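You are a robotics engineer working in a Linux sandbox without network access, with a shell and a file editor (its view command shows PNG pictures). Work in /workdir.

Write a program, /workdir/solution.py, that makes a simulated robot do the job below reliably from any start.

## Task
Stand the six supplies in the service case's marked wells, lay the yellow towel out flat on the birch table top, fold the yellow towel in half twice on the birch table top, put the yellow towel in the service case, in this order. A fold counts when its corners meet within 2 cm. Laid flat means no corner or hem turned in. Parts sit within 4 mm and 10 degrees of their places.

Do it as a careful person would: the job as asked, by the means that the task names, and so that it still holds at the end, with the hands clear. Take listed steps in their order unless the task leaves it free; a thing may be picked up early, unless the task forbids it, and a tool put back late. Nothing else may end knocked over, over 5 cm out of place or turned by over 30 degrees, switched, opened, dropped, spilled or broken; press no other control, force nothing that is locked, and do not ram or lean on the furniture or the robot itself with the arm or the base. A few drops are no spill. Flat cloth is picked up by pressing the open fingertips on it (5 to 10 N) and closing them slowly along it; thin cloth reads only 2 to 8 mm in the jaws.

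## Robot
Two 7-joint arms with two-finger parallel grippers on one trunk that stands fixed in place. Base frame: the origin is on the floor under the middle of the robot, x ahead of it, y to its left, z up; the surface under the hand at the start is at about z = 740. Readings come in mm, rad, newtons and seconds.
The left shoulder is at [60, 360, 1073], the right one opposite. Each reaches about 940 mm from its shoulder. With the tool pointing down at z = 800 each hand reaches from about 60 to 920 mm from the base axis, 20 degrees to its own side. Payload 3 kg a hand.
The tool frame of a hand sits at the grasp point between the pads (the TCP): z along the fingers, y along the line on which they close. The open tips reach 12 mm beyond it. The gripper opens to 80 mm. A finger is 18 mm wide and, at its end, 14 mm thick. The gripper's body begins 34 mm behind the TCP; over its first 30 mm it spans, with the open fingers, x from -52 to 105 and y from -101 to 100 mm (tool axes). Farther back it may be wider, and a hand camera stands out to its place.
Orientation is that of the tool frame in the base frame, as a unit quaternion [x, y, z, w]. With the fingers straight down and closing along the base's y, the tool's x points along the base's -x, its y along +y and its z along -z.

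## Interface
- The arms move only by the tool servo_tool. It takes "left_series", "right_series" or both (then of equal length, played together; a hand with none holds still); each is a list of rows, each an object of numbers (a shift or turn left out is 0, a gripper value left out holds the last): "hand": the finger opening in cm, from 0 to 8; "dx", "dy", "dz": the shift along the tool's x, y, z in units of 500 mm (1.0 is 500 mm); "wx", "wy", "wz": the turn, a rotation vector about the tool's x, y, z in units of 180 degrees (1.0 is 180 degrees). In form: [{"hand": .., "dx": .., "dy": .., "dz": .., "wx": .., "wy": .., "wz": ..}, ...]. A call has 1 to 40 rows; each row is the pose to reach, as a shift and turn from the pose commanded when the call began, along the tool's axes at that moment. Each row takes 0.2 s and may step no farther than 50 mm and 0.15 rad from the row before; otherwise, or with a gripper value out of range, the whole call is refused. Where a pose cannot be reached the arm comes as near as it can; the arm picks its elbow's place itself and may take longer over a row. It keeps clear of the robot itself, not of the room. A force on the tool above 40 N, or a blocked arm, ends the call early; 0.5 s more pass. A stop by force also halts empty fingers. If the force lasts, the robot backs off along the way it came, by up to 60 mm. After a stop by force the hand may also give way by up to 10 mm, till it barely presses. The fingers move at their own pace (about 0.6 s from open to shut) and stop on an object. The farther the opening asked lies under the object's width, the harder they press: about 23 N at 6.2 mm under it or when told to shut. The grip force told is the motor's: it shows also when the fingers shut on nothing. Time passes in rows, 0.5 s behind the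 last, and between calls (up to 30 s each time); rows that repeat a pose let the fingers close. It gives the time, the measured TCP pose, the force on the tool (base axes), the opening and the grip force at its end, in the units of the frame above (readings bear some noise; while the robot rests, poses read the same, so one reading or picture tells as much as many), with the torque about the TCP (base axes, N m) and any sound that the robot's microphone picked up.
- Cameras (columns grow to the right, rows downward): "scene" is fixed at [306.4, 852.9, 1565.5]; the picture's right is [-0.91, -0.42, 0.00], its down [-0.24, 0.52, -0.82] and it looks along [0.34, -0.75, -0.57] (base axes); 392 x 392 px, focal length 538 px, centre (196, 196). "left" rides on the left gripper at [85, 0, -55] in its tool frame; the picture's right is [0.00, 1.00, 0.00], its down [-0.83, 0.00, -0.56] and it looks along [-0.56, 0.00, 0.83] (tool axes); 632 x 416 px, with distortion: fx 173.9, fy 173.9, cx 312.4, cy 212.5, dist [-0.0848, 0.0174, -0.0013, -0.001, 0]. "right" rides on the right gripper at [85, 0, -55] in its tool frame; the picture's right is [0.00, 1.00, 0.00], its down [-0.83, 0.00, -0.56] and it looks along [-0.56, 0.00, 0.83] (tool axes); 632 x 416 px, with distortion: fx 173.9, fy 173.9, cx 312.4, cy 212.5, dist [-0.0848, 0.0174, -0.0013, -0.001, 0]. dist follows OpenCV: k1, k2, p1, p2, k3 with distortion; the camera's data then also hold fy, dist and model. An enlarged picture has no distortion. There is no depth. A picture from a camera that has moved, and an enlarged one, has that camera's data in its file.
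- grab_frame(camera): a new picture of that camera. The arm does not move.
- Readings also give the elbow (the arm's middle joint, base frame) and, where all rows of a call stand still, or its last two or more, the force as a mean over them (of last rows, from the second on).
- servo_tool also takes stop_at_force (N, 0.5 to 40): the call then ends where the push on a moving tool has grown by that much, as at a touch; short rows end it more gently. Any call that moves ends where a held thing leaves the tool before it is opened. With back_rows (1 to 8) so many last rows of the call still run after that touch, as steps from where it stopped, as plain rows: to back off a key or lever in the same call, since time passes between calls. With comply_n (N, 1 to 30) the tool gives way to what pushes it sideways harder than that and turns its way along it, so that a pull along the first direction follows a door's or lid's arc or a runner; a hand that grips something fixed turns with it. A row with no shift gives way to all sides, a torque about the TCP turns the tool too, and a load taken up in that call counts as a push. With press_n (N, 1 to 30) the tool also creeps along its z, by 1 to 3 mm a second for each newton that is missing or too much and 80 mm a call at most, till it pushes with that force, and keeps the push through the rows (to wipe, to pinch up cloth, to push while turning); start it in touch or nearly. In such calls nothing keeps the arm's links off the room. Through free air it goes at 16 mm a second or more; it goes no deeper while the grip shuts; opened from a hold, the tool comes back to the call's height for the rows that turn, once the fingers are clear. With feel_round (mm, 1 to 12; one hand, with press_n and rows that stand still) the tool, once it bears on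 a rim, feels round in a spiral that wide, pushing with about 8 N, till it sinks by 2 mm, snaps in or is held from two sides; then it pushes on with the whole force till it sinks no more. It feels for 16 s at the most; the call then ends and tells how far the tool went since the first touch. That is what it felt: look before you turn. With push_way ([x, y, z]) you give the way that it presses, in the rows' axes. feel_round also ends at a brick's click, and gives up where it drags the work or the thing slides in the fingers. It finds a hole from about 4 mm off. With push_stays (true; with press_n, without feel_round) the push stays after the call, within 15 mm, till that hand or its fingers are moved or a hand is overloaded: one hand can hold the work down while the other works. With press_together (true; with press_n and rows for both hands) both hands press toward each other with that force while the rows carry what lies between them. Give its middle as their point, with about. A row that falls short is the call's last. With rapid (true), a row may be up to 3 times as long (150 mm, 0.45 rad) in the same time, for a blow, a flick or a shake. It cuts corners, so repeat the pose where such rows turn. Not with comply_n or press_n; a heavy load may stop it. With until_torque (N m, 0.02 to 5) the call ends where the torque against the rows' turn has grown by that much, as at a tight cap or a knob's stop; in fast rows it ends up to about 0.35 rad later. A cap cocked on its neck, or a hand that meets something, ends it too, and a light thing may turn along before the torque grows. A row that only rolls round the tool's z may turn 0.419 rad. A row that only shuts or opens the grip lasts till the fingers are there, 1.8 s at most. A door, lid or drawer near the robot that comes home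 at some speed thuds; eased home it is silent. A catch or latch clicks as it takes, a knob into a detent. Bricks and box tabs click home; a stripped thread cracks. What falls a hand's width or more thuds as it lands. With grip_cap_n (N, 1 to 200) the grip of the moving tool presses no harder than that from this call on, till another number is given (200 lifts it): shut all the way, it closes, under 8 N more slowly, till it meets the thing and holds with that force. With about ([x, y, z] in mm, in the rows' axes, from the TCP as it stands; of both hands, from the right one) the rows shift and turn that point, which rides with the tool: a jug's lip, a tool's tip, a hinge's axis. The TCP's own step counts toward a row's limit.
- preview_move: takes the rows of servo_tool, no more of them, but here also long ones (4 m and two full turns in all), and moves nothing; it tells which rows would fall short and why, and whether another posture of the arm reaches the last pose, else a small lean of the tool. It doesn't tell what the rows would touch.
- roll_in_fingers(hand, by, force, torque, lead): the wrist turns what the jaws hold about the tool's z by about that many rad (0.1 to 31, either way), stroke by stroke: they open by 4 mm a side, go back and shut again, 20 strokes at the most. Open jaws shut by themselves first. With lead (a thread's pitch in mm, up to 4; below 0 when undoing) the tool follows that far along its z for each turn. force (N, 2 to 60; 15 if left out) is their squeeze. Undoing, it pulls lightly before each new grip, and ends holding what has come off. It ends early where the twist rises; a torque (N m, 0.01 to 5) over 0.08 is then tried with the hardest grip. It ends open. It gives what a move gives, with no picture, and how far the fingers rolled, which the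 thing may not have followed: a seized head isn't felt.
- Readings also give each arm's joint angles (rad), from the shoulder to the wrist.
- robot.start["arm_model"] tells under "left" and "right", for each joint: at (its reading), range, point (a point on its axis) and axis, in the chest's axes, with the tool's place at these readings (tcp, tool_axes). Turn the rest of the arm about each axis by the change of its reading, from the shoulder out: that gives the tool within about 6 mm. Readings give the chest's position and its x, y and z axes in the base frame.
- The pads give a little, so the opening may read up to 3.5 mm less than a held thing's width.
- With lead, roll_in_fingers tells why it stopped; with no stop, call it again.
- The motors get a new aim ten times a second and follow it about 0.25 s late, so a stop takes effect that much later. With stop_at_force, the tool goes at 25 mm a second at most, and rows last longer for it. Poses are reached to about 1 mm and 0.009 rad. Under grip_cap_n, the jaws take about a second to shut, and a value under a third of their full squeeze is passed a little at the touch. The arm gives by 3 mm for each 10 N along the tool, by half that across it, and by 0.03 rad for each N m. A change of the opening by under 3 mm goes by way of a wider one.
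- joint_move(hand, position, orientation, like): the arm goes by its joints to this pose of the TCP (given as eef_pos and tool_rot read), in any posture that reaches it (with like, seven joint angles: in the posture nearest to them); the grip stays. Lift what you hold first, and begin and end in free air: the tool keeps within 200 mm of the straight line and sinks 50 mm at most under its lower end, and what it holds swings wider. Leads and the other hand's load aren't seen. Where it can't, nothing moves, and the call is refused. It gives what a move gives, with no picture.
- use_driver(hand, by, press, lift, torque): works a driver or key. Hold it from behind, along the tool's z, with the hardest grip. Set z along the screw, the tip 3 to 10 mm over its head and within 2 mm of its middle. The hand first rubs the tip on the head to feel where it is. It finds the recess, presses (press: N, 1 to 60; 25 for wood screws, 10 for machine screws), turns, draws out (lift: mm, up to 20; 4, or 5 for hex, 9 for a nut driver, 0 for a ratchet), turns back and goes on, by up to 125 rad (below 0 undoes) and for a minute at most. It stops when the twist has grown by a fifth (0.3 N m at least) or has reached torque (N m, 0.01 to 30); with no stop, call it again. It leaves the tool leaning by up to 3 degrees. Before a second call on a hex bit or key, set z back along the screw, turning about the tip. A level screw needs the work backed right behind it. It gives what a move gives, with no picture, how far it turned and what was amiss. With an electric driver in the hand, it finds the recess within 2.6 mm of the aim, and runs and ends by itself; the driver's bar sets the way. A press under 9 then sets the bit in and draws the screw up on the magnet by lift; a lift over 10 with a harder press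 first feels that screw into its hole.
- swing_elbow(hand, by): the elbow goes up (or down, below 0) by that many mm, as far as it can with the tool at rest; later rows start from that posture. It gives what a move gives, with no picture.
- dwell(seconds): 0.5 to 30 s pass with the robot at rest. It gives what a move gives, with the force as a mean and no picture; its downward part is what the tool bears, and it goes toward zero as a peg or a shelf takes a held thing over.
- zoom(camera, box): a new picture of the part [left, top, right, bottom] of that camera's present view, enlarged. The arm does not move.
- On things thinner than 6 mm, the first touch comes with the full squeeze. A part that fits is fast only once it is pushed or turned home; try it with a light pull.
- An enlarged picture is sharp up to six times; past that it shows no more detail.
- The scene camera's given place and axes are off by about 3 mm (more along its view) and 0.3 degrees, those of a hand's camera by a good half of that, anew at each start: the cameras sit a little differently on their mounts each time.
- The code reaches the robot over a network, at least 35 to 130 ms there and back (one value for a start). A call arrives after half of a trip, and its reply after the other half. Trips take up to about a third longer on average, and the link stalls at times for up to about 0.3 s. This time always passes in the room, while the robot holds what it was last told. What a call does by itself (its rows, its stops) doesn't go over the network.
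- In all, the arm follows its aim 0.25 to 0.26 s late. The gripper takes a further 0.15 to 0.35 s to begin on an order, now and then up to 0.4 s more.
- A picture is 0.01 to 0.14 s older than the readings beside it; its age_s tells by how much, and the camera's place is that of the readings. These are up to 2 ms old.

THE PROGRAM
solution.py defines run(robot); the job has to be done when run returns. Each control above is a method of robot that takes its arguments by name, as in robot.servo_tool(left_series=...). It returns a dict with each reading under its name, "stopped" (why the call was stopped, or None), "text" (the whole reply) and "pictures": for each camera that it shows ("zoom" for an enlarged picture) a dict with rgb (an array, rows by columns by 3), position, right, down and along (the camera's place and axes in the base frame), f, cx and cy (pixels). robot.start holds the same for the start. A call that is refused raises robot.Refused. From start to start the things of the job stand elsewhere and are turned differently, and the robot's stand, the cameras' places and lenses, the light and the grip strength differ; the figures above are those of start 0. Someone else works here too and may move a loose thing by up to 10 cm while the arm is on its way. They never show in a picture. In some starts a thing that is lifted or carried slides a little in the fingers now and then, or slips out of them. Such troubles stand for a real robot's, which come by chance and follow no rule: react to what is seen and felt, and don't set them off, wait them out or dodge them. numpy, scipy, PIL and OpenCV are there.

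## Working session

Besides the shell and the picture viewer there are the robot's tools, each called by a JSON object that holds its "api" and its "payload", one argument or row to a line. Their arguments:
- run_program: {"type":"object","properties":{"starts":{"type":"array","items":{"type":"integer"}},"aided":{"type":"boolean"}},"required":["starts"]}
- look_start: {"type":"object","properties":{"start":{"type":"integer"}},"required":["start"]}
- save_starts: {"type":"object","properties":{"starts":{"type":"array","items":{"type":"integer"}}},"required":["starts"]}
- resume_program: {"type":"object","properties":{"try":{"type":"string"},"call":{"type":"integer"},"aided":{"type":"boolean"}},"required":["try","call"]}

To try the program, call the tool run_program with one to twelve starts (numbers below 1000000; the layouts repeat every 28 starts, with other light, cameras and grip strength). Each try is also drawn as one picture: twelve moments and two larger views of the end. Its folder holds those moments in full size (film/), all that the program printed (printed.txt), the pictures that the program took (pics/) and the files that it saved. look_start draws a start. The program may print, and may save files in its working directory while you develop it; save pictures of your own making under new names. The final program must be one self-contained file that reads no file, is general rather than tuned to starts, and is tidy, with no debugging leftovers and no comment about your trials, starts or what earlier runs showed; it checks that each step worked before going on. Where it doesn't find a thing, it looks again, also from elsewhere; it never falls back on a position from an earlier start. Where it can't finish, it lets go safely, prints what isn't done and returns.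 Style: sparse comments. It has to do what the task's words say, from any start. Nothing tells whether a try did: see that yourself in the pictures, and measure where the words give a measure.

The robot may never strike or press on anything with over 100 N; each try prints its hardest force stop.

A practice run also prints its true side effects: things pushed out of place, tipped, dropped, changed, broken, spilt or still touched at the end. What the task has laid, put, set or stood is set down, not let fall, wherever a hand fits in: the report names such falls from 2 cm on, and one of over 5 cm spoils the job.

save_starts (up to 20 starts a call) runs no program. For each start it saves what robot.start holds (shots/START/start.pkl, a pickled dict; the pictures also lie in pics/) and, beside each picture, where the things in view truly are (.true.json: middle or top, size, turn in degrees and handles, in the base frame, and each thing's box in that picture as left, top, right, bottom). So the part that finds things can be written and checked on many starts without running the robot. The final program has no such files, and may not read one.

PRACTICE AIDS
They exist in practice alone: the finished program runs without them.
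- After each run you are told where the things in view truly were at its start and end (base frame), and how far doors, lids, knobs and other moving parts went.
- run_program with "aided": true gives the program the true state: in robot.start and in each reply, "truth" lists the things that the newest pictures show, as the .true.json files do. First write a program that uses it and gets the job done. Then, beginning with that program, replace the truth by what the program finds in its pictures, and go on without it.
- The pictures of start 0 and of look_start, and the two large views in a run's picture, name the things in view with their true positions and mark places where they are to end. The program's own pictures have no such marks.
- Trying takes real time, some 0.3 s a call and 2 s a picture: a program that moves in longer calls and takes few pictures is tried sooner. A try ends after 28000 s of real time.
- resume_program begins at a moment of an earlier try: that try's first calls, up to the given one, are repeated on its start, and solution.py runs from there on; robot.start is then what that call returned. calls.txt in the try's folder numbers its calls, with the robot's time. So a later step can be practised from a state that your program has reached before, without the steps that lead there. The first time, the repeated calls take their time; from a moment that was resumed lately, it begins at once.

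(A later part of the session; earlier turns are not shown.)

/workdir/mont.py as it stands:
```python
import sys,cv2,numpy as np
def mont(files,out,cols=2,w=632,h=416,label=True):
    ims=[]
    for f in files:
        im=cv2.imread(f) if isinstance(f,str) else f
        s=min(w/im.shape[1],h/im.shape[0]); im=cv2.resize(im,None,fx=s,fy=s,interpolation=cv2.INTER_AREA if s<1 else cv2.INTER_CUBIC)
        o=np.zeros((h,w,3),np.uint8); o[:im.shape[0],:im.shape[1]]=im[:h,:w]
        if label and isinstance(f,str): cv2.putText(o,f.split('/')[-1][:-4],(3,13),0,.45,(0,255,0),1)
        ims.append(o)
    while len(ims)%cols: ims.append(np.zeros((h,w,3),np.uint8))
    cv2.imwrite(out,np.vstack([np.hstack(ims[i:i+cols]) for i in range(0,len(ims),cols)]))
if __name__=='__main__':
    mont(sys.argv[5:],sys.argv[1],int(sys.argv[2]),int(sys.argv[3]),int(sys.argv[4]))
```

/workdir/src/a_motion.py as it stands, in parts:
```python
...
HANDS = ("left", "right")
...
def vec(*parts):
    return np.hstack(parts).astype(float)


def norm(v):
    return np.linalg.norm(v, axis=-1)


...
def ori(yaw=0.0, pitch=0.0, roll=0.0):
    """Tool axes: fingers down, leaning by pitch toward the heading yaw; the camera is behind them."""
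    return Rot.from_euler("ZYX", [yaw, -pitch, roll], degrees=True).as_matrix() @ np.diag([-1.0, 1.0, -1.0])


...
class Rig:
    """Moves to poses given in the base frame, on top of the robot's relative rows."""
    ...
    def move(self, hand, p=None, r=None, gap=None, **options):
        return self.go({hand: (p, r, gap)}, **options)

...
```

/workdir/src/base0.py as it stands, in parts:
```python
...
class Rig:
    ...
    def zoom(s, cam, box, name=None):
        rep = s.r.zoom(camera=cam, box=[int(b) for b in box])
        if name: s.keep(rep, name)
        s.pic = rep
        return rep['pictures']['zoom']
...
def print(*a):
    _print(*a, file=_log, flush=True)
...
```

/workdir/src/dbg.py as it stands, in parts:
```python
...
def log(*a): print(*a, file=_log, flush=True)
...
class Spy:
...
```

```bash
cd /workdir && cat src/base0.py && cat last.sh && cat shots/2/pics/*scene*.true.json | head -c 5000
```

```text
import time, pickle
import numpy as np, cv2
from scipy.spatial.transform import Rotation as Rot

DOWN = np.diag([-1.0, 1.0, -1.0])
def rz(a): return Rot.from_rotvec([0, 0, a]).as_matrix()
def ry(a): return Rot.from_rotvec([0, a, 0]).as_matrix()
def rx(a): return Rot.from_rotvec([a, 0, 0]).as_matrix()
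def ori(yaw=0, pitch=0, roll=0):
    # pitch>0: fingers point forward (along yaw)
    return rz(np.radians(yaw)) @ ry(-np.radians(pitch)) @ rx(np.radians(roll)) @ DOWN

class Rig:
    def __init__(s, robot):
        s.r = robot; s.last = robot.start; s.n = 0
    def pose(s, h):
        return np.array(s.last[h + '_eef_pos'], float), Rot.from_quat(s.last[h + '_tool_rot']).as_matrix()
    def force(s, h): return np.array(s.last[h + '_wrist_force'])
    def gap(s, h): return s.last[h + '_finger_gap']
    def go(s, goals, step=40, turn=0.13, hold=0, **kw):
        # goals: hand -> (pos, R, gap mm)
        P = {h: s.pose(h) for h in goals}
        G = {h: (P[h][0] if g[0] is None else np.array(g[0], float), P[h][1] if g[1] is None else g[1], g[2]) for h, g in goals.items()}
        n = 1
        for h in G:
            n = max(n, np.linalg.norm(G[h][0] - P[h][0]) / step, Rot.from_matrix(P[h][1].T @ G[h][1]).magnitude() / turn)
        n = int(np.ceil(n))
        m = min(n, 40 - hold)
        ser = {}
        for h in G:
            d = P[h][1].T @ (G[h][0] - P[h][0]) / 500; w = Rot.from_matrix(P[h][1].T @ G[h][1]).as_rotvec() / np.pi
            rows = []
            for i in list(range(1, m + 1)) + [m] * hold:
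                t = i / n
                row = dict(zip(('dx', 'dy', 'dz', 'wx', 'wy', 'wz'), map(float, np.r_[d, w] * t)))
                if G[h][2] is not None: row['hand'] = G[h][2] / 10
                rows.append(row)
            ser[h + '_series'] = rows
        s.last = s.r.servo_tool(**ser, **kw)
        if s.last['stopped']: print('  stopped:', s.last['stopped'])
        elif m < n: return s.go(G, step, turn, hold, **kw)
        return s.last
    def move(s, h, p=None, R=None, gap=None, **kw): return s.go({h: (p, R, gap)}, **kw)
    def keep(s, rep, name):
        pickle.dump({k: v for k, v in rep.items()}, open(f'{name}.pkl', 'wb'))
    def frame(s, cam, name=None):
        rep = s.r.grab_frame(camera=cam)
        if name: s.keep(rep, name)
        s.pic = rep
        return rep['pictures'][cam]
    def zoom(s, cam, box, name=None):
        rep = s.r.zoom(camera=cam, box=[int(b) for b in box])
        if name: s.keep(rep, name)
        s.pic = rep
        return rep['pictures']['zoom']
def thing(rep, name):
    for t in rep.get('truth', []) if isinstance(rep.get('truth'), list) else rep.get('truth', {}).get('things', []):
        if t['name'] == name: return t
def project(c, P):
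    Q = (np.atleast_2d(P) - c['position']) @ np.array([c['right'], c['down'], c['along']]).T
    x, y = Q[:, 0] / Q[:, 2], Q[:, 1] / Q[:, 2]
    if c.get('dist') is not None:
        k1, k2, p1, p2, k3 = c['dist']; r = x * x + y * y; k = 1 + r * (k1 + r * (k2 + r * k3))
        x, y = x * k + 2 * p1 * x * y + p2 * (r + 2 * x * x), y * k + p1 * (r + 2 * y * y) + 2 * p2 * x * y
    return np.c_[x * c['f'] + c['cx'], y * c.get('fy', c['f']) + c['cy']]
_log = open('log.txt', 'w')
_print = print
def print(*a):
    _print(*a, file=_log, flush=True)
def brief(r, h):
    return f"t={r['time_s']} p={r[h+'_eef_pos']} F={r[h+'_wrist_force']} mF={r.get(h+'_mean force')} gap={r[h+'_finger_gap']} gf={r[h+'_grasp_force']} {r['stopped'] or ''} {r.get('sound','')}"
def tws(rep):
    t = thing(rep, 'yellow towel')
    return t and f"c={t['centre']} own={[[int(a) for a in k] for k in t['own_corners']]} open={t['lies_open']} top={t['top_z']}"
cd /workdir; date; d=$(ls -d runs/* | tail -1); echo $d; cut -c1-${2:-260} $d/log.txt; python3 mont.py v/a.png ${1:-2} ${3:-632} ${4:-416} $(ls $d/pics/*.png | grep -v /000_)
{"time_s": 0.0, "things": [{"name": "air duster can", "centre": [805.0, 205.0, 789.0], "size": [35.0, 35.0, 98.0], "yaw": -64.0, "tilt": 0, "foot_top_z": [740.0, 838.0], "box": [78, 103, 102, 133]}, {"name": "screen cleaner bottle", "centre": [754.0, 69.0, 781.0], "size": [30.0, 30.0, 82.0], "yaw": 169.0, "tilt": 0, "foot_top_z": [740.0, 822.0], "box": [149, 131, 166, 155]}, {"name": "foam swab tube", "centre": [799.0, 270.0, 782.0], "size": [21.0, 21.0, 85.0], "yaw": -26.0, "tilt": 0, "foot_top_z": [740.0, 825.0], "box": [47, 109, 68, 132]}, {"name": "thermal paste jar", "centre": [711.0, -44.0, 763.0], "size": [27.0, 27.0, 46.0], "yaw": -108.0, "tilt": 0, "foot_top_z": [740.0, 786.0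], "box": [207, 156, 220, 174]}, {"name": "fan oil bottle", "centre": [814.0, 135.0, 773.0], "size": [24.0, 24.0, 66.0], "yaw": -86.0, "tilt": 0, "foot_top_z": [740.0, 806.0], "box": [119, 106, 133, 126]}, {"name": "solder coil tube", "centre": [792.0, 16.0, 776.0], "size": [18.0, 18.0, 72.0], "yaw": -65.0, "tilt": 0, "foot_top_z": [740.0, 812.0], "box": [179, 115, 188, 134]}, {"name": "yellow towel", "centre": [572.0, -133.0, 759.0], "corners": [[466.0, -158.0, 741.0], [604.0, -211.0, 757.0], [688.0, -130.0, 744.0], [514.0, -4.0, 741.0]], "top_z": 802.0, "own_corners": [[688.0, -130.0, 744.0], [641.0, -169.0, 741.0], [538.0, -218.0, 741.0], [514.0, -4.0, 741.0]], "lies_open": 0.29, "box": [195, 178, 301, 289]}, {"name": "birch table top", "top": [661.0, 65.0, 740.0], "size": [2280.0, 830.0], "yaw": 90.0}, {"name": "service case", "top": [621.0, 97.0, 747.0], "size": [197.0, 194.0], "yaw": 90.0}, {"name": "tube shield", "centre": [739.0, 355.0, 771.0], "size": [29.0, 28.0, 63.0], "yaw": -90.0, "tilt": 0, "foot_top_z": [740.0, 803.0]}, {"name": "service case", "centre": [621.0, 140.0, 756.0], "size": [290.0, 200.0, 33.0], "yaw": -90.0, "tilt": 0, "foot_top_z": [740.0, 773.0], "box": [45, 159, 195, 261]}, {"name": "fuse cap", "centre": [683.0, 355.0, 753.0], "size": [24.0, 24.0, 27.0], "yaw": -90.0, "tilt": 0, "foot_top_z": [740.0, 767.0]}, {"name": "amplifier knob", "centre": [627.0, 355.0, 749.0], "size": [21.0, 21.0, 19.0], "yaw": -110.0, "tilt": 0, "foot_top_z": [740.0, 759.0]}, {"name": "amplifier knob", "centre": [571.0, 355.0, 749.0], "size": [21.0, 21.0, 19.0], "yaw": -65.0, "tilt": 0, "foot_top_z": [740.0, 759.0]}, {"name": "tube shield", "centre": [795.0, 355.0, 771.0], "size": [29.0, 28.0, 63.0], "yaw": -90.0, "tilt": 0, "foot_top_z": [740.0, 803.0], "box": [10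, 113, 25, 123]}, {"name": "amplifier knob", "centre": [627.0, 415.0, 749.0], "size": [21.0, 21.0, 19.0], "yaw": -30.0, "tilt": 0, "foot_top_z": [740.0, 759.0]}]}
```

View /workdir/start0/pics/000_scene.png

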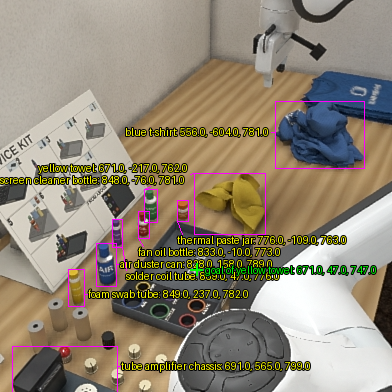

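```bash
cd /workdir && ls runs && ls runs/034_start2 runs/034_start2/pics && cat runs/034_start2/log.txt | cut -c1-260 && cat runs/031_start2/log.txt | cut -c1-260; cat src/e8.py src/e9.py
```

```text
002_start2
003_start2
004_start2
005_start2
006_start2
007_start2
008_start2
009_start2
010_start2
011_start2
012_start2
013_start2
014_start2
015_start2
016_start2
017_start2
018_start2
019_start2
020_start2
021_start2
022_start2
023_start2
024_start2
025_start2
026_start2
027_start2
028_start2
029_start2
030_start2
031_start2
032_start2
033_start2
034_start2
runs/034_start2:
calls.txt
film
film.png
log.txt
pics
printed.txt
solution.py

runs/034_start2/pics:
157_zoom.json
157_zoom.png
158_zoom.json
158_zoom.png
own=[[466, 164, 742], [461, -148, 758], [464, -156, 741], [462, 158, 741]] open=0.51 top=758.0 
   left None t=252.2 p=[436.3, 2.2, 755.2] F=[0.2  2.24 8.22] gap=80.0 gf=0.2 
   right None t=252.2 p=[321.0, 2.9, 755.8] F=[-1.45 -1.37  8.8 ] gap=79.9 gf=0.1 
own=[[466, 164, 742], [461, -148, 758], [464, -156, 741], [462, 158, 741]] open=0.51 top=758.0 
   left 0 t=257.8 p=[436.3, 1.1, 755.3] F=[-1.8  0.8 10.2] gap=4.1 gf=10.9 
   right 0 t=257.8 p=[321.5, 3.0, 755.6] F=[-0.7 -2.1 15.9] gap=3.6 gf=40.7 
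own=[[471, 124, 742], [459, -117, 758], [460, -133, 741], [464, 127, 741]] open=0.4 top=774.0 
own=[[465, 112, 742], [468, -102, 757], [471, -118, 741], [458, 116, 741]] open=0.39 top=816.0 
own=[[464, 15, 772], [457, -23, 779], [471, 7, 762], [442, 16, 759]] open=0.06 top=929.0 
t=264.0 p=[437.8, 3.9, 911.9] F=[-1.56  0.13 -0.09] gap=4.0 gf=9.8 
t=264.0 p=[320.3, 2.0, 915.2] F=[1.28 0.13 0.05] gap=3.6 gf=39.6 
own=[[466, 164, 742], [461, -148, 758], [464, -156, 741], [462, 158, 741]] open=0.51 top=758.0 
   left None t=253.4 p=[449.7, 3.8, 754.8] F=[-0.35  1.41  6.69] gap=80.0 gf=0.2 
   right None t=253.4 p=[318.1, 4.4, 755.3] F=[-0.35 -1.48  7.  ] gap=79.9 gf=0.1 
own=[[466, 164, 742], [461, -148, 758], [464, -156, 741], [462, 158, 741]] open=0.51 top=758.0 
   left 62 t=255.5 p=[449.5, 3.0, 754.8] F=[-0.3 -0.1  7.2] gap=60.6 gf=0.9 
   right 62 t=255.5 p=[318.2, 4.5, 755.2] F=[ 0.  -0.7  6.7] gap=60.8 gf=1.1 
own=[[469, 153, 742], [462, -139, 758], [465, -148, 741], [465, 148, 741]] open=0.48 top=763.0 
   left None t=257.8 p=[449.4, 2.7, 754.8] F=[ 0.2 -0.9  9.1] gap=64.6 gf=0.1 
   right 40 t=257.8 p=[318.5, 4.8, 755.2] F=[1.3 2.  6.1] gap=42.6 gf=0.1 
own=[[462, 154, 742], [455, -140, 758], [458, -148, 741], [460, 149, 741]] open=0.47 top=762.0 
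   left 44 t=259.9 p=[449.2, 2.5, 754.8] F=[-0.5  0.3  8.3] gap=44.1 gf=0.0 
   right 20 t=259.9 p=[318.8, 4.3, 755.1] F=[-0.9 -0.4  9.3] gap=17.8 gf=0.8 
own=[[461, 144, 742], [454, -130, 757], [458, -139, 741], [459, 139, 741]] open=0.44 top=769.0 
   left 0 t=264.9 p=[449.0, 3.2, 754.9] F=[-1.   1.   8.7] gap=4.0 gf=39.9 
   right 0 t=264.9 p=[318.7, 4.7, 755.2] F=[1.4 1.4 2.7] gap=3.2 gf=40.1 
own=[[470, 125, 742], [458, -115, 757], [459, -129, 741], [465, 125, 741]] open=0.4 top=772.0 
own=[[468, 109, 742], [466, -102, 756], [467, -118, 741], [463, 108, 741]] open=0.36 top=816.0 
own=[[467, 16, 785], [457, -20, 792], [451, 1, 768], [460, 14, 786]] open=0.07 top=939.0 
t=270.1 p=[450.8, 4.0, 922.6] F=[-4.24 -0.09 -0.09] gap=4.0 gf=39.7 
t=270.1 p=[315.8, 3.3, 923.6] F=[ 4.3  -0.23  0.46] gap=3.2 gf=39.9 
def run(robot):
    robot = Spy(robot)
    g = Rig(robot)
    K = own(g)[:, :2]
    g.move('right', [400, -300, 900], ori(45), 80)
    for h, c, yaw, d, f in (('left', (K[0] + K[3]) / 2, -135, 28, 2), ('right', (K[1] + K[2]) / 2, 135, 34, 2)):
        p = c + d * toward(yaw)
        g.path({h: [(vec(p, 850), ori(yaw), 80), (vec(p, 756), None, 80)]})
        g.move(h, hold=4, press_n=f); log(brief(g, h))
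        robot.zoom(camera=h, box=[162, 140, 462, 340])
        for gap in (50, 25, 0):
            g.move(h, gap=gap); log(brief(g, h), tws(g))
            robot.zoom(camera=h, box=[162, 140, 462, 340])
        g.shift(h, vec(20 * toward(yaw), 80), step=15, hold=2); log(brief(g, h), tws(g))
def shots(robot):
    for h in HANDS: robot.zoom(camera=h, box=[202, 180, 422, 325])
def tipat(x, z, y, w, L, tilt, gap):
    t = np.radians(tilt); d = np.array([np.sin(t), -np.cos(t)]); n = np.array([np.cos(t), np.sin(t)])
    p = np.array([x, z]) - 13 * d + gap / 2 * n
    return bar2([p[0], y], w, p[1], L, tilt, gap)
def run(robot):
    robot = Spy(robot)
    g = Rig(robot)
    y, w, L = -7, 62, 9
    seq(g, [bar2([300, y], 100, 850, L, 15, 70), bar2([245, y], w, 800, L, 25, 70), tipat(222, 725, y, w, L, 25, 70)], step=20)
    shots(robot)
    seq(g, [tipat(232, 725, y, w, L, 25, 70), tipat(239, 733, y, w, L, 25, 70)], step=4)
    shots(robot)
    seq(g, [tipat(244, 742, y, w, L, 25, 70)], step=4)
    shots(robot)
    seq(g, [tipat(244, 742, y, w, L, 25, G) for G in (60, 50, 40, 30, 20, 10, 0)], hold=3)
    for h in HANDS: log(brief(g, h))
    shots(robot)
    seq(g, [bar2([250, y], w, 800, L, 25)], step=20)
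```

```bash
cd /workdir && cat > reach.py <<'E'
import json,glob,pickle,numpy as np
names={'air':(60,126),'scr':(0,126),'fan':(-60,126),'foa':(60,78),'sol':(0,78),'the':(-60,78)}
for s in range(18):
    T={}
    for f in glob.glob(f'shots/{s}/pics/*.true.json'):
        for t in json.load(open(f))['things']:
            if 'centre' in t: T[t['name']]=t
    st=pickle.load(open(f'shots/{s}/start.pkl','rb'))
    c=np.array(T['service case']['centre'][:2]) if 'service case' in T else None
    o=f"{s} c={c} L={np.round(st['left_eef_pos']).astype(int)} R={np.round(st['right_eef_pos']).astype(int)} "
    for n,t in T.items():
        if n[:3] in names and c is not None:
            p=np.array(t['centre'][:2]);w=c+names[n[:3]]
            d=[max(np.linalg.norm(p-[60,y]),np.linalg.norm(w-[60,y])) for y in (360,-360)]
            o+=f"{n[:3]}{'LR'[int(np.argmin(d))]}{min(d):.0f} "
    print(o)
E
python3 reach.py; python3 -c "
import pickle;s=pickle.load(open('shots/2/start.pkl','rb'));print(s['arm_model']); print([k for k in s])"
```

```text
0 c=None L=[ 373  640 1007] R=[ 628 -303 1073] 
1 c=[621. -60.] L=[ 546   30 1050] R=[ 465 -313  992] airL835 scrR752 foaL756 theR764 fanR760 solR820 
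2 c=[621. 140.] L=[ 646  254 1053] R=[ 562 -253 1067] airL761 scrL753 foaL744 theR765 fanL787 solL809 
3 c=[621. 190.] L=[ 499  250 1073] R=[ 538 -214 1039] airL759 scrL840 foaL734 theL759 fanL781 solL748 
4 c=[621.  90.] L=[641 179 988] R=[ 442 -263 1084] airR847 scrL784 foaL778 theL756 fanL796 solR790 
5 c=[621. 140.] L=[ 574  322 1073] R=[ 522 -169 1067] airL727 scrR841 foaL777 theL809 fanL786 solR805 
6 c=[621. 140.] L=[ 486  217 1083] R=[ 496 -215 1052] airL756 scrL836 foaL703 theL799 fanL771 solL743 
7 c=[621. -60.] L=[694  32 993] R=[ 536 -415 1011] airR783 scrR747 foaR807 theL812 fanR753 solL829 
8 c=None L=[ 565  228 1038] R=[ 513 -285 1010] 
9 c=[621.  40.] L=[ 548  126 1022] R=[ 458 -310 1090] airR814 scrR792 foaL723 theL763 fanL793 solL784 
10 c=[621. 190.] L=[ 504  378 1011] R=[ 576 -207 1015] airL766 scrL759 foaL764 theL817 fanL713 solL794 
11 c=[621. 140.] L=[ 478  207 1070] R=[ 586 -187 1016] airL733 scrL842 foaL762 theR814 fanL742 solL819 
12 c=[621. 140.] L=[442 267 989] R=[ 543 -190 1041] airL728 scrL765 foaL738 theR804 fanL831 solL780 
13 c=[621. 140.] L=[ 644  255 1063] R=[ 659 -227 1058] airL798 scrL775 foaL767 theL796 fanL752 solR838 
14 c=None L=[ 303  702 1052] R=[ 594 -108 1032] 
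15 c=None L=[ 348  665 1055] R=[ 626 -264 1027] 
16 c=[621. 140.] L=[ 465  240 1089] R=[ 605 -256 1080] airL787 scrL830 foaL721 theL764 fanL725 solL758 
17 c=[621.  40.] L=[ 644  202 1045] R=[ 558 -282 1095] airL779 scrR782 foaL762 theR738 fanL764 solR803 
{'left': {'at': [0.11065, 0.16022, 0.0733, 1.91096, -0.01326, 1.07093, 0.18972], 'range': [[-2.86234, 2.86234], [-1.72788, 1.72788], [-2.86234, 2.86234], [0.10472, 3.03687], [-2.86234, 2.86234], [-0.57596, 3.12414], [-3.64774, 2.07694]], 'point': [[60.0, 360.0, 0.0], [60.0, 360.0, 0.0], [110.1, 354.4, 311.9], [190.2, 339.5, 298.8], [560.2, 269.7, 187.1], [560.2, 269.7, 187.1], [646.6, 253.1, 80.1]], 'axis': [[0.0, 0.0, -1.0], [0.1104, 0.9939, 0.0], [-0.1586, 0.0176, -0.9872], [0.1819, 0.9832, -0.0117], [-0.8619, 0.1652, 0.4794], [0.1882, 0.9821, -0.0001], [0.0001, 0.0, 1.0]], 'slides': [False, False, False, False, False, False, False], 'tcp': [646.6, 253.1, -19.9], 'tool_axes': [[-1.0, -0.0004, 0.0001], [-0.0004, 1.0, 0.0], [-0.0001, 0.0, -1.0]]}, 'right': {'at': [0.1117, -0.09809, 0.09512, 2.1937, 0.01082, 1.04563, 0.20054], 'range': [[-2.86234, 2.86234], [-1.72788, 1.72788], [-2.86234, 2.86234], [0.10472, 3.03687], [-2.86234, 2.86234], [-0.57596, 3.12414], [-3.64774, 2.07694]], 'point': [[60.0, -360.0, 0.0], [60.0, -360.0, 0.0], [29.3, -363.4, 314.5], [109.6, -346.6, 322.5], [475.5, -271.1, 201.3], [475.5, -271.1, 201.3], [561.7, -253.6, 94.3]], 'axis': [[0.0, 0.0, 1.0], [-0.1115, 0.9938, 0.0], [-0.0972, -0.0109, 0.9952], [-0.2048, 0.9788, -0.0093], [0.8478, 0.1727, -0.5015], [-0.1996, 0.9799, 0.0], [-0.0001, 0.0, -1.0]], 'slides': [False, False, False, False, False, False, False], 'tcp': [561.7, -253.6, -5.7], 'tool_axes': [[-1.0, -0.0003, 0.0001], [-0.0004, 1.0, 0.0], [-0.0001, 0.0, -1.0]]}}
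['stopped', 'text', 'time_s', 'left_eef_pos', 'left_tool_rot', 'left_wrist_force', 'left_moment', 'left_finger_gap', 'left_grasp_force', 'left_joint angles', 'left_elbow', 'right_eef_pos', 'right_tool_rot', 'right_wrist_force', 'right_moment', 'right_finger_gap', 'right_grasp_force', 'right_joint angles', 'right_elbow', 'chest position', 'chest axes', 'pictures', 'arm_model']
```

```bash
cd /workdir && cat > src/e10.py <<'E'
def run(robot):
    robot = Spy(robot)
    g = Rig(robot)
    t0 = time.time()
    g.move('right', [560, -300, 1060], ori(0, -30), 80)
    g.move('left', [600, 150, 1060], ori(0, -30), 80)
    T = {}
    def keep(rep):
        for t in rep.get('truth') or []: T[t['name'] + ('' if 'centre' in t else '_top')] = t
    for h in HANDS: keep(robot.grab_frame(camera=h))
    keep(robot.zoom(camera='left', box=[132, 70, 492, 307]))
    c = vec(T['service case']['centre'])
    g.move('left', c + [60, 102, 110], ori(0, -30), 80)
    keep(robot.zoom(camera='left', box=[162, 110, 462, 307]))
    g.move('left', c + [40, 0, 140], ori(0, 0), 80)
    keep(robot.zoom(camera='left', box=[112, 60, 512, 323]))
    keep(robot.grab_frame(camera='left'))
    pickle.dump(T, open('truth.pkl', 'wb'))
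    log(time.time() - t0, time.time())
E
cat src/a_motion.py src/dbg.py src/e10.py > solution.py
```

```text
(no output)
```

{"api": "run_program", "payload": {
  "starts": [0,1,3,4,7,8,14,15],
  "aided": true
}}

```text
start 0: the program ran to its end; ended at 9 s after 10 calls; force stops 0; side effects: none; picture: runs/035_start0/film.png
truly, at the start (base frame, mm): air duster can middle [828.0, 158.0, 789.0], turned -57.0 degrees; screen cleaner bottle middle [848.0, -76.0, 781.0], turned 119.0 degrees; foam swab tube middle [849.0, 237.0, 782.0], turned -38.0 degrees; thermal paste jar middle [776.0, -109.0, 763.0], turned -56.0 degrees; fan oil bottle middle [833.0, -10.0, 773.0], turned 117.0 degrees; solder coil tube middle [869.0, 47.0, 776.0], turned 113.0 degrees; yellow towel middle [671.0, -217.0, 762.0], its own corners [[778.0, -180.0, 751.0], [730.0, -235.0, 741.0], [642.0, -309.0, 751.0], [615.0, -114.0, 741.0]], 19% lying open; birch table top top [711.0, 15.0, 740.0], turned 90.0 degrees; service case top [671.0, 47.0, 747.0], turned 90.0 degrees; tube amplifier chassis middle [691.0, 565.0, 799.0], turned -90.0 degrees; preamp tube middle [699.0, 777.0, 782.0], turned -10.0 degrees; blue t-shirt middle [556.0, -604.0, 781.0], its own corners (two of the hem, then the upper outer ends) [[420.0, -560.0, 742.0], [556.0, -586.0, 741.0], [470.0, -680.0, 743.0], [486.0, -525.0, 741.0]], the middle of its top edge [695.0, -612.0, 749.0], 13% lying open
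truly, at the end (base frame, mm): air duster can middle [828.0, 158.0, 789.0], turned -57.0 degrees; screen cleaner bottle middle [848.0, -76.0, 781.0], turned 119.0 degrees; foam swab tube middle [849.0, 237.0, 782.0], turned -38.0 degrees; thermal paste jar middle [776.0, -109.0, 763.0], turned -56.0 degrees; fan oil bottle middle [833.0, -10.0, 773.0], turned 117.0 degrees; solder coil tube middle [869.0, 47.0, 776.0], turned 113.0 degrees; yellow towel middle [671.0, -217.0, 762.0], its own corners [[778.0, -180.0, 751.0], [730.0, -235.0, 741.0], [642.0, -309.0, 751.0], [615.0, -114.0, 741.0]], 19% lying open; birch table top top [711.0, 15.0, 740.0], turned 90.0 degrees; service case top [671.0, 47.0, 747.0], turned 90.0 degrees; service case middle [671.0, 90.0, 756.0], turned -90.0 degrees; fuse cap middle [733.0, 305.0, 753.0], turned -90.0 degrees; tube shield middle [789.0, 305.0, 771.0], turned -90.0 degrees; amplifier knob middle [677.0, 305.0, 749.0], turned -110.0 degrees; amplifier knob middle [621.0, 305.0, 749.0], turned -65.0 degrees; tube shield middle [845.0, 305.0, 771.0], turned -90.0 degrees; service kit leaflet middle [1006.0, 32.0, 873.0], turned -90.0 degrees

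start 1: the program crashed; ended at 3 s after 5 calls; force stops 0; side effects: none; picture: runs/035_start1/film.png
truly, at the start (base frame, mm): air duster can middle [819.0, 12.0, 789.0], turned -53.0 degrees; screen cleaner bottle middle [790.0, -180.0, 781.0], turned 74.0 degrees; foam swab tube middle [765.0, 86.0, 782.0], turned -42.0 degrees; thermal paste jar middle [769.0, -75.0, 763.0], turned 136.0 degrees; fan oil bottle middle [810.0, -236.0, 773.0], turned -70.0 degrees; solder coil tube middle [829.0, -76.0, 776.0], turned -100.0 degrees; yellow towel middle [598.0, -334.0, 763.0], its own corners [[678.0, -277.0, 741.0], [652.0, -369.0, 741.0], [542.0, -382.0, 756.0], [547.0, -207.0, 741.0]], 22% lying open; birch table top top [661.0, -135.0, 740.0], turned 90.0 degrees; service case top [621.0, -103.0, 747.0], turned 90.0 degrees; service case middle [621.0, -60.0, 756.0], turned -90.0 degrees; amplifier knob middle [571.0, 155.0, 749.0], turned -65.0 degrees; amplifier knob middle [627.0, 155.0, 749.0], turned -110.0 degrees; fuse cap middle [683.0, 155.0, 753.0], turned -90.0 degrees; amplifier knob middle [571.0, 215.0, 749.0], turned -130.0 degrees; tube shield middle [739.0, 155.0, 771.0], turned -90.0 degrees; amplifier knob middle [627.0, 215.0, 749.0], turned -30.0 degrees
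truly, at the end (base frame, mm): air duster can middle [819.0, 12.0, 789.0], turned -53.0 degrees; screen cleaner bottle middle [790.0, -180.0, 781.0], turned 74.0 degrees; foam swab tube middle [765.0, 86.0, 782.0], turned -42.0 degrees; thermal paste jar middle [769.0, -75.0, 763.0], turned 136.0 degrees; fan oil bottle middle [810.0, -236.0, 773.0], turned -70.0 degrees; solder coil tube middle [829.0, -76.0, 776.0], turned -100.0 degrees; yellow towel middle [598.0, -334.0, 763.0], its own corners [[678.0, -277.0, 741.0], [652.0, -369.0, 741.0], [542.0, -382.0, 756.0], [547.0, -207.0, 741.0]], 22% lying open; birch table top top [661.0, -135.0, 740.0], turned 90.0 degrees; service case top [621.0, -103.0, 747.0], turned 90.0 degrees; amplifier knob middle [627.0, 155.0, 749.0], turned -110.0 degrees; amplifier knob middle [571.0, 155.0, 749.0], turned -65.0 degrees; fuse cap middle [683.0, 155.0, 753.0], turned -90.0 degrees; tube shield middle [739.0, 155.0, 771.0], turned -90.0 degrees; amplifier knob middle [627.0, 215.0, 749.0], turned -30.0 degrees; amplifier knob middle [571.0, 215.0, 749.0], turned -130.0 degrees; amplifier knob middle [683.0, 215.0, 749.0], turned -80.0 degrees
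Traceback (most recent call last):
  File "solution.py", line 189, in run
    c = vec(T['service case']['centre'])
            ~^^^^^^^^^^^^^^^^
KeyError: 'service case'

start 3: the program ran to its end; ended at 8 s after 10 calls; force stops 0; side effects: none; picture: runs/035_start3/film.png
truly, at the start (base frame, mm): air duster can middle [809.0, 240.0, 789.0], turned -155.0 degrees; screen cleaner bottle middle [820.0, 2.0, 781.0], turned 170.0 degrees; foam swab tube middle [793.0, 318.0, 782.0], turned -17.0 degrees; thermal paste jar middle [778.0, 113.0, 763.0], turned -98.0 degrees; fan oil bottle middle [739.0, -26.0, 773.0], turned 1.0 degrees; solder coil tube middle [786.0, 182.0, 776.0], turned 40.0 degrees; yellow towel middle [585.0, -127.0, 759.0], its own corners [[707.0, -152.0, 744.0], [634.0, -182.0, 741.0], [528.0, -202.0, 742.0], [582.0, 13.0, 741.0]], 31% lying open; birch table top top [661.0, 115.0, 740.0], turned 90.0 degrees; service case top [621.0, 147.0, 747.0], turned 90.0 degrees; service case middle [621.0, 190.0, 756.0], turned -90.0 degrees; amplifier knob middle [571.0, 405.0, 749.0], turned -65.0 degrees; amplifier knob middle [627.0, 405.0, 749.0], turned -110.0 degrees; blue t-shirt middle [506.0, -504.0, 781.0], its own corners (two of the hem, then the upper outer ends) [[370.0, -460.0, 742.0], [506.0, -486.0, 741.0], [420.0, -580.0, 743.0], [436.0, -425.0, 741.0]], the middle of its top edge [645.0, -512.0, 749.0], 13% lying open; amplifier knob middle [571.0, 465.0, 749.0], turned -130.0 degrees; fuse cap middle [683.0, 405.0, 753.0], turned -90.0 degrees; amplifier knob middle [627.0, 465.0, 749.0], turned -30.0 degrees
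truly, at the end (base frame, mm): air duster can middle [809.0, 240.0, 789.0], turned -155.0 degrees; screen cleaner bottle middle [820.0, 2.0, 781.0], turned 170.0 degrees; foam swab tube middle [793.0, 318.0, 782.0], turned -17.0 degrees; thermal paste jar middle [778.0, 113.0, 763.0], turned -98.0 degrees; fan oil bottle middle [739.0, -26.0, 773.0], turned 1.0 degrees; solder coil tube middle [786.0, 182.0, 776.0], turned 40.0 degrees; yellow towel middle [585.0, -127.0, 759.0], its own corners [[707.0, -152.0, 744.0], [634.0, -182.0, 741.0], [528.0, -202.0, 742.0], [582.0, 13.0, 741.0]], 31% lying open; birch table top top [661.0, 115.0, 740.0], turned 90.0 degrees; service case top [621.0, 147.0, 747.0], turned 90.0 degrees; service case middle [621.0, 190.0, 756.0], turned -90.0 degrees; fuse cap middle [683.0, 405.0, 753.0], turned -90.0 degrees; tube shield middle [739.0, 405.0, 771.0], turned -90.0 degrees; amplifier knob middle [627.0, 405.0, 749.0], turned -110.0 degrees; amplifier knob middle [571.0, 405.0, 749.0], turned -65.0 degrees; tube shield middle [795.0, 405.0, 771.0], turned -90.0 degrees; service kit leaflet middle [956.0, 207.0, 873.0], turned -90.0 degrees

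start 4: the program ran to its end; ended at 7 s after 10 calls; force stops 0; side effects: none; picture: runs/035_start4/film.png
truly, at the start (base frame, mm): air duster can middle [796.0, -143.0, 789.0], turned 12.0 degrees; screen cleaner bottle middle [811.0, 134.0, 781.0], turned -53.0 degrees; foam swab tube middle [826.0, 222.0, 782.0], turned -25.0 degrees; thermal paste jar middle [760.0, 75.0, 763.0], turned -78.0 degrees; fan oil bottle middle [777.0, 15.0, 773.0], turned 127.0 degrees; solder coil tube middle [784.0, -43.0, 776.0], turned 68.0 degrees; yellow towel middle [615.0, -237.0, 760.0], its own corners [[726.0, -203.0, 745.0], [685.0, -253.0, 741.0], [579.0, -325.0, 741.0], [537.0, -125.0, 759.0]], 25% lying open; birch table top top [661.0, 15.0, 740.0], turned 90.0 degrees; service case top [621.0, 47.0, 747.0], turned 90.0 degrees; service case middle [621.0, 90.0, 756.0], turned -90.0 degrees; tube shield middle [739.0, 305.0, 771.0], turned -90.0 degrees; fuse cap middle [683.0, 305.0, 753.0], turned -90.0 degrees; amplifier knob middle [627.0, 305.0, 749.0], turned -110.0 degrees; amplifier knob middle [571.0, 305.0, 749.0], turned -65.0 degrees; tube shield middle [795.0, 305.0, 771.0], turned -90.0 degrees; amplifier knob middle [627.0, 365.0, 749.0], turned -30.0 degrees
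truly, at the end (base frame, mm): air duster can middle [796.0, -143.0, 789.0], turned 12.0 degrees; screen cleaner bottle middle [811.0, 134.0, 781.0], turned -53.0 degrees; foam swab tube middle [826.0, 222.0, 782.0], turned -25.0 degrees; thermal paste jar middle [760.0, 75.0, 763.0], turned -78.0 degrees; fan oil bottle middle [777.0, 15.0, 773.0], turned 127.0 degrees; solder coil tube middle [784.0, -43.0, 776.0], turned 68.0 degrees; yellow towel middle [615.0, -237.0, 760.0], its own corners [[726.0, -203.0, 745.0], [685.0, -253.0, 741.0], [579.0, -325.0, 741.0], [537.0, -125.0, 759.0]], 25% lying open; birch table top top [661.0, 15.0, 740.0], turned 90.0 degrees; service case top [621.0, 47.0, 747.0], turned 90.0 degrees; service case middle [621.0, 90.0, 756.0], turned -90.0 degrees; fuse cap middle [683.0, 305.0, 753.0], turned -90.0 degrees; tube shield middle [739.0, 305.0, 771.0], turned -90.0 degrees; amplifier knob middle [627.0, 305.0, 749.0], turned -110.0 degrees; amplifier knob middle [571.0, 305.0, 749.0], turned -65.0 degrees; tube shield middle [795.0, 305.0, 771.0], turned -90.0 degrees; service kit leaflet middle [959.0, 90.0, 873.0], turned -89.0 degrees

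start 7: the program crashed; ended at 3 s after 5 calls; force stops 0; side effects: none; picture: runs/035_start7/film.png
truly, at the start (base frame, mm): air duster can middle [803.0, -113.0, 789.0], turned 110.0 degrees; screen cleaner bottle middle [807.0, -342.0, 781.0], turned -40.0 degrees; foam swab tube middle [786.0, -8.0, 782.0], turned -29.0 degrees; thermal paste jar middle [822.0, 79.0, 763.0], turned 66.0 degrees; fan oil bottle middle [796.0, -200.0, 773.0], turned 174.0 degrees; solder coil tube middle [821.0, 32.0, 776.0], turned 80.0 degrees; yellow towel middle [601.0, -370.0, 764.0], its own corners [[705.0, -386.0, 749.0], [642.0, -420.0, 741.0], [539.0, -433.0, 741.0], [595.0, -234.0, 751.0]], 21% lying open; birch table top top [661.0, -135.0, 740.0], turned 90.0 degrees; service case top [621.0, -103.0, 747.0], turned 90.0 degrees; tube shield middle [739.0, 155.0, 771.0], turned -90.0 degrees; service case middle [621.0, -60.0, 756.0], turned -90.0 degrees; fuse cap middle [683.0, 155.0, 753.0], turned -90.0 degrees; tube shield middle [795.0, 155.0, 771.0], turned -90.0 degrees; amplifier knob middle [627.0, 155.0, 749.0], turned -110.0 degrees; amplifier knob middle [571.0, 155.0, 749.0], turned -65.0 degrees; tube shield middle [795.0, 215.0, 771.0], turned -90.0 degrees
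truly, at the end (base frame, mm): air duster can middle [803.0, -113.0, 789.0], turned 110.0 degrees; screen cleaner bottle middle [807.0, -342.0, 781.0], turned -40.0 degrees; foam swab tube middle [786.0, -8.0, 782.0], turned -29.0 degrees; thermal paste jar middle [822.0, 79.0, 763.0], turned 66.0 degrees; fan oil bottle middle [796.0, -200.0, 773.0], turned 174.0 degrees; solder coil tube middle [821.0, 32.0, 776.0], turned 80.0 degrees; yellow towel middle [601.0, -370.0, 764.0], its own corners [[705.0, -386.0, 749.0], [642.0, -420.0, 741.0], [539.0, -433.0, 741.0], [595.0, -234.0, 751.0]], 21% lying open; birch table top top [661.0, -135.0, 740.0], turned 90.0 degrees; service case top [621.0, -103.0, 747.0], turned 90.0 degrees; amplifier knob middle [627.0, 155.0, 749.0], turned -110.0 degrees; amplifier knob middle [571.0, 155.0, 749.0], turned -65.0 degrees; fuse cap middle [683.0, 155.0, 753.0], turned -90.0 degrees; tube shield middle [739.0, 155.0, 771.0], turned -90.0 degrees; amplifier knob middle [627.0, 215.0, 749.0], turned -30.0 degrees; amplifier knob middle [571.0, 215.0, 749.0], turned -130.0 degrees; amplifier knob middle [683.0, 215.0, 749.0], turned -80.0 degrees
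Traceback (most recent call last):
  File "solution.py", line 189, in run
    c = vec(T['service case']['centre'])
            ~^^^^^^^^^^^^^^^^
KeyError: 'service case'

start 8: the program ran to its end; ended at 7 s after 10 calls; force stops 0; side effects: none; picture: runs/035_start8/film.png
truly, at the start (base frame, mm): air duster can middle [810.0, 54.0, 789.0], turned 121.0 degrees; screen cleaner bottle middle [812.0, -43.0, 781.0], turned -49.0 degrees; foam swab tube middle [795.0, 178.0, 782.0], turned -23.0 degrees; thermal paste jar middle [771.0, -136.0, 763.0], turned 17.0 degrees; fan oil bottle middle [785.0, 131.0, 773.0], turned 80.0 degrees; solder coil tube middle [753.0, 70.0, 776.0], turned 121.0 degrees; yellow towel middle [586.0, -249.0, 760.0], its own corners [[697.0, -229.0, 744.0], [661.0, -278.0, 741.0], [558.0, -337.0, 741.0], [509.0, -128.0, 744.0]], 24% lying open; birch table top top [661.0, -35.0, 740.0], turned 90.0 degrees; service case top [621.0, -3.0, 747.0], turned 90.0 degrees; amplifier knob middle [571.0, 255.0, 749.0], turned -65.0 degrees; amplifier knob middle [627.0, 255.0, 749.0], turned -110.0 degrees; amplifier knob middle [571.0, 315.0, 749.0], turned -130.0 degrees; fuse cap middle [683.0, 255.0, 753.0], turned -90.0 degrees; amplifier knob middle [627.0, 315.0, 749.0], turned -30.0 degrees; tube shield middle [739.0, 255.0, 771.0], turned -90.0 degrees; amplifier knob middle [683.0, 315.0, 749.0], turned -80.0 degrees
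truly, at the end (base frame, mm): air duster can middle [810.0, 54.0, 789.0], turned 121.0 degrees; screen cleaner bottle middle [812.0, -43.0, 781.0], turned -49.0 degrees; foam swab tube middle [795.0, 178.0, 782.0], turned -23.0 degrees; thermal paste jar middle [771.0, -136.0, 763.0], turned 17.0 degrees; fan oil bottle middle [785.0, 131.0, 773.0], turned 80.0 degrees; solder coil tube middle [753.0, 70.0, 776.0], turned 121.0 degrees; yellow towel middle [586.0, -249.0, 760.0], its own corners [[697.0, -229.0, 744.0], [661.0, -278.0, 741.0], [558.0, -337.0, 741.0], [509.0, -128.0, 744.0]], 24% lying open; birch table top top [661.0, -35.0, 740.0], turned 90.0 degrees; service case top [621.0, -3.0, 747.0], turned 90.0 degrees; service case middle [621.0, 40.0, 756.0], turned -90.0 degrees; tube shield middle [739.0, 255.0, 771.0], turned -90.0 degrees; fuse cap middle [683.0, 255.0, 753.0], turned -90.0 degrees; amplifier knob middle [627.0, 255.0, 749.0], turned -110.0 degrees; amplifier knob middle [571.0, 255.0, 749.0], turned -65.0 degrees; tube shield middle [795.0, 255.0, 771.0], turned -90.0 degrees; service kit leaflet middle [969.0, 77.0, 873.0], turned -89.0 degrees

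start 14: the program ran to its end; ended at 11 s after 10 calls; force stops 0; side effects: none; picture: runs/035_start14/film.png
truly, at the start (base frame, mm): air duster can middle [766.0, 233.0, 789.0], turned -118.0 degrees; screen cleaner bottle middle [812.0, 3.0, 781.0], turned 73.0 degrees; foam swab tube middle [786.0, 292.0, 782.0], turned -17.0 degrees; thermal paste jar middle [653.0, 50.0, 763.0], turned 178.0 degrees; fan oil bottle middle [819.0, 344.0, 773.0], turned 86.0 degrees; solder coil tube middle [821.0, 173.0, 776.0], turned -136.0 degrees; yellow towel middle [613.0, -76.0, 764.0], its own corners [[715.0, -77.0, 750.0], [656.0, -123.0, 741.0], [540.0, -120.0, 743.0], [599.0, 40.0, 741.0]], 20% lying open; birch table top top [661.0, 165.0, 740.0], turned 90.0 degrees; service case top [621.0, 197.0, 747.0], turned 90.0 degrees; blue t-shirt middle [506.0, -454.0, 781.0], its own corners (two of the hem, then the upper outer ends) [[370.0, -410.0, 742.0], [506.0, -436.0, 741.0], [420.0, -530.0, 743.0], [436.0, -375.0, 741.0]], the middle of its top edge [645.0, -462.0, 749.0], 13% lying open; tube amplifier chassis middle [641.0, 715.0, 799.0], turned -90.0 degrees; amplifier knob middle [571.0, 515.0, 749.0], turned -130.0 degrees
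truly, at the end (base frame, mm): air duster can middle [766.0, 233.0, 789.0], turned -118.0 degrees; screen cleaner bottle middle [812.0, 3.0, 781.0], turned 73.0 degrees; foam swab tube middle [786.0, 292.0, 782.0], turned -17.0 degrees; thermal paste jar middle [653.0, 50.0, 763.0], turned 178.0 degrees; fan oil bottle middle [819.0, 344.0, 773.0], turned 86.0 degrees; solder coil tube middle [821.0, 173.0, 776.0], turned -136.0 degrees; yellow towel middle [613.0, -76.0, 764.0], its own corners [[715.0, -77.0, 750.0], [656.0, -123.0, 741.0], [540.0, -120.0, 743.0], [599.0, 40.0, 741.0]], 20% lying open; birch table top top [661.0, 165.0, 740.0], turned 90.0 degrees; service case top [621.0, 197.0, 747.0], turned 90.0 degrees; service case middle [621.0, 240.0, 756.0], turned -90.0 degrees; fuse cap middle [683.0, 455.0, 753.0], turned -90.0 degrees; tube shield middle [739.0, 455.0, 771.0], turned -90.0 degrees; amplifier knob middle [627.0, 455.0, 749.0], turned -110.0 degrees; amplifier knob middle [571.0, 455.0, 749.0], turned -65.0 degrees; tube shield middle [795.0, 455.0, 771.0], turned -90.0 degrees; service kit leaflet middle [966.0, 232.0, 873.0], turned -88.0 degrees

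start 15: the program ran to its end; ended at 9 s after 10 calls; force stops 0; side effects: none; picture: runs/035_start15/film.png
truly, at the start (base frame, mm): air duster can middle [787.0, 165.0, 789.0], turned -73.0 degrees; screen cleaner bottle middle [773.0, 15.0, 781.0], turned 54.0 degrees; foam swab tube middle [765.0, 249.0, 782.0], turned -32.0 degrees; thermal paste jar middle [806.0, -62.0, 763.0], turned 15.0 degrees; fan oil bottle middle [826.0, 214.0, 773.0], turned -2.0 degrees; solder coil tube middle [785.0, 110.0, 776.0], turned -17.0 degrees; yellow towel middle [576.0, -178.0, 765.0], its own corners [[667.0, -125.0, 748.0], [637.0, -184.0, 741.0], [553.0, -268.0, 758.0], [482.0, -88.0, 743.0]], 19% lying open; birch table top top [661.0, 65.0, 740.0], turned 90.0 degrees; service case top [621.0, 97.0, 747.0], turned 90.0 degrees; blue t-shirt middle [506.0, -554.0, 781.0], its own corners (two of the hem, then the upper outer ends) [[370.0, -510.0, 742.0], [506.0, -536.0, 741.0], [420.0, -630.0, 743.0], [436.0, -475.0, 741.0]], the middle of its top edge [645.0, -562.0, 749.0], 13% lying open; tube amplifier chassis middle [641.0, 615.0, 799.0], turned -90.0 degrees; preamp tube middle [649.0, 827.0, 782.0], turned -10.0 degrees
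truly, at the end (base frame, mm): air duster can middle [787.0, 165.0, 789.0], turned -73.0 degrees; screen cleaner bottle middle [773.0, 15.0, 781.0], turned 54.0 degrees; foam swab tube middle [765.0, 249.0, 782.0], turned -32.0 degrees; thermal paste jar middle [806.0, -62.0, 763.0], turned 15.0 degrees; fan oil bottle middle [826.0, 214.0, 773.0], turned -2.0 degrees; solder coil tube middle [785.0, 110.0, 776.0], turned -17.0 degrees; yellow towel middle [576.0, -178.0, 765.0], its own corners [[667.0, -125.0, 748.0], [637.0, -184.0, 741.0], [553.0, -268.0, 758.0], [482.0, -88.0, 743.0]], 19% lying open; birch table top top [661.0, 65.0, 740.0], turned 90.0 degrees; service case top [621.0, 97.0, 747.0], turned 90.0 degrees; service case middle [621.0, 140.0, 756.0], turned -90.0 degrees; fuse cap middle [683.0, 355.0, 753.0], turned -90.0 degrees; tube shield middle [739.0, 355.0, 771.0], turned -90.0 degrees; amplifier knob middle [627.0, 355.0, 749.0], turned -110.0 degrees; amplifier knob middle [571.0, 355.0, 749.0], turned -65.0 degrees; tube shield middle [795.0, 355.0, 771.0], turned -90.0 degrees; service kit leaflet middle [963.0, 100.0, 873.0], turned -88.0 degrees
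```

```bash
cd /workdir; ls runs | tail -9; cat runs/03[5-9]*/log.txt runs/04*/log.txt
```

```text
034_start2
035_start0
035_start1
035_start14
035_start15
035_start3
035_start4
035_start7
035_start8
14.722159624099731 1797961895.28954
15.969522714614868 1797961923.7787766
15.575945615768433 1797961896.1112545
13.758058071136475 1797961894.9101489
13.188497304916382 1797961894.1661942
12.207132816314697 1797961919.2469633cat: 'runs/04*/log.txt': No such file or directory
```

```bash
cd /workdir; ls runs/035_start0/pics; python3 mont.py v/a.png 2 632 416 runs/035_start0/pics/00[1-9]*.png runs/035_start0/pics/01*.png
```

```text
000_left.json
000_left.png
000_right.json
000_right.png
000_scene.json
000_scene.png
004_left.json
004_left.png
005_right.json
005_right.png
006_zoom.json
006_zoom.png
008_zoom.json
008_zoom.png
010_zoom.json
010_zoom.png
011_left.json
011_left.png
```

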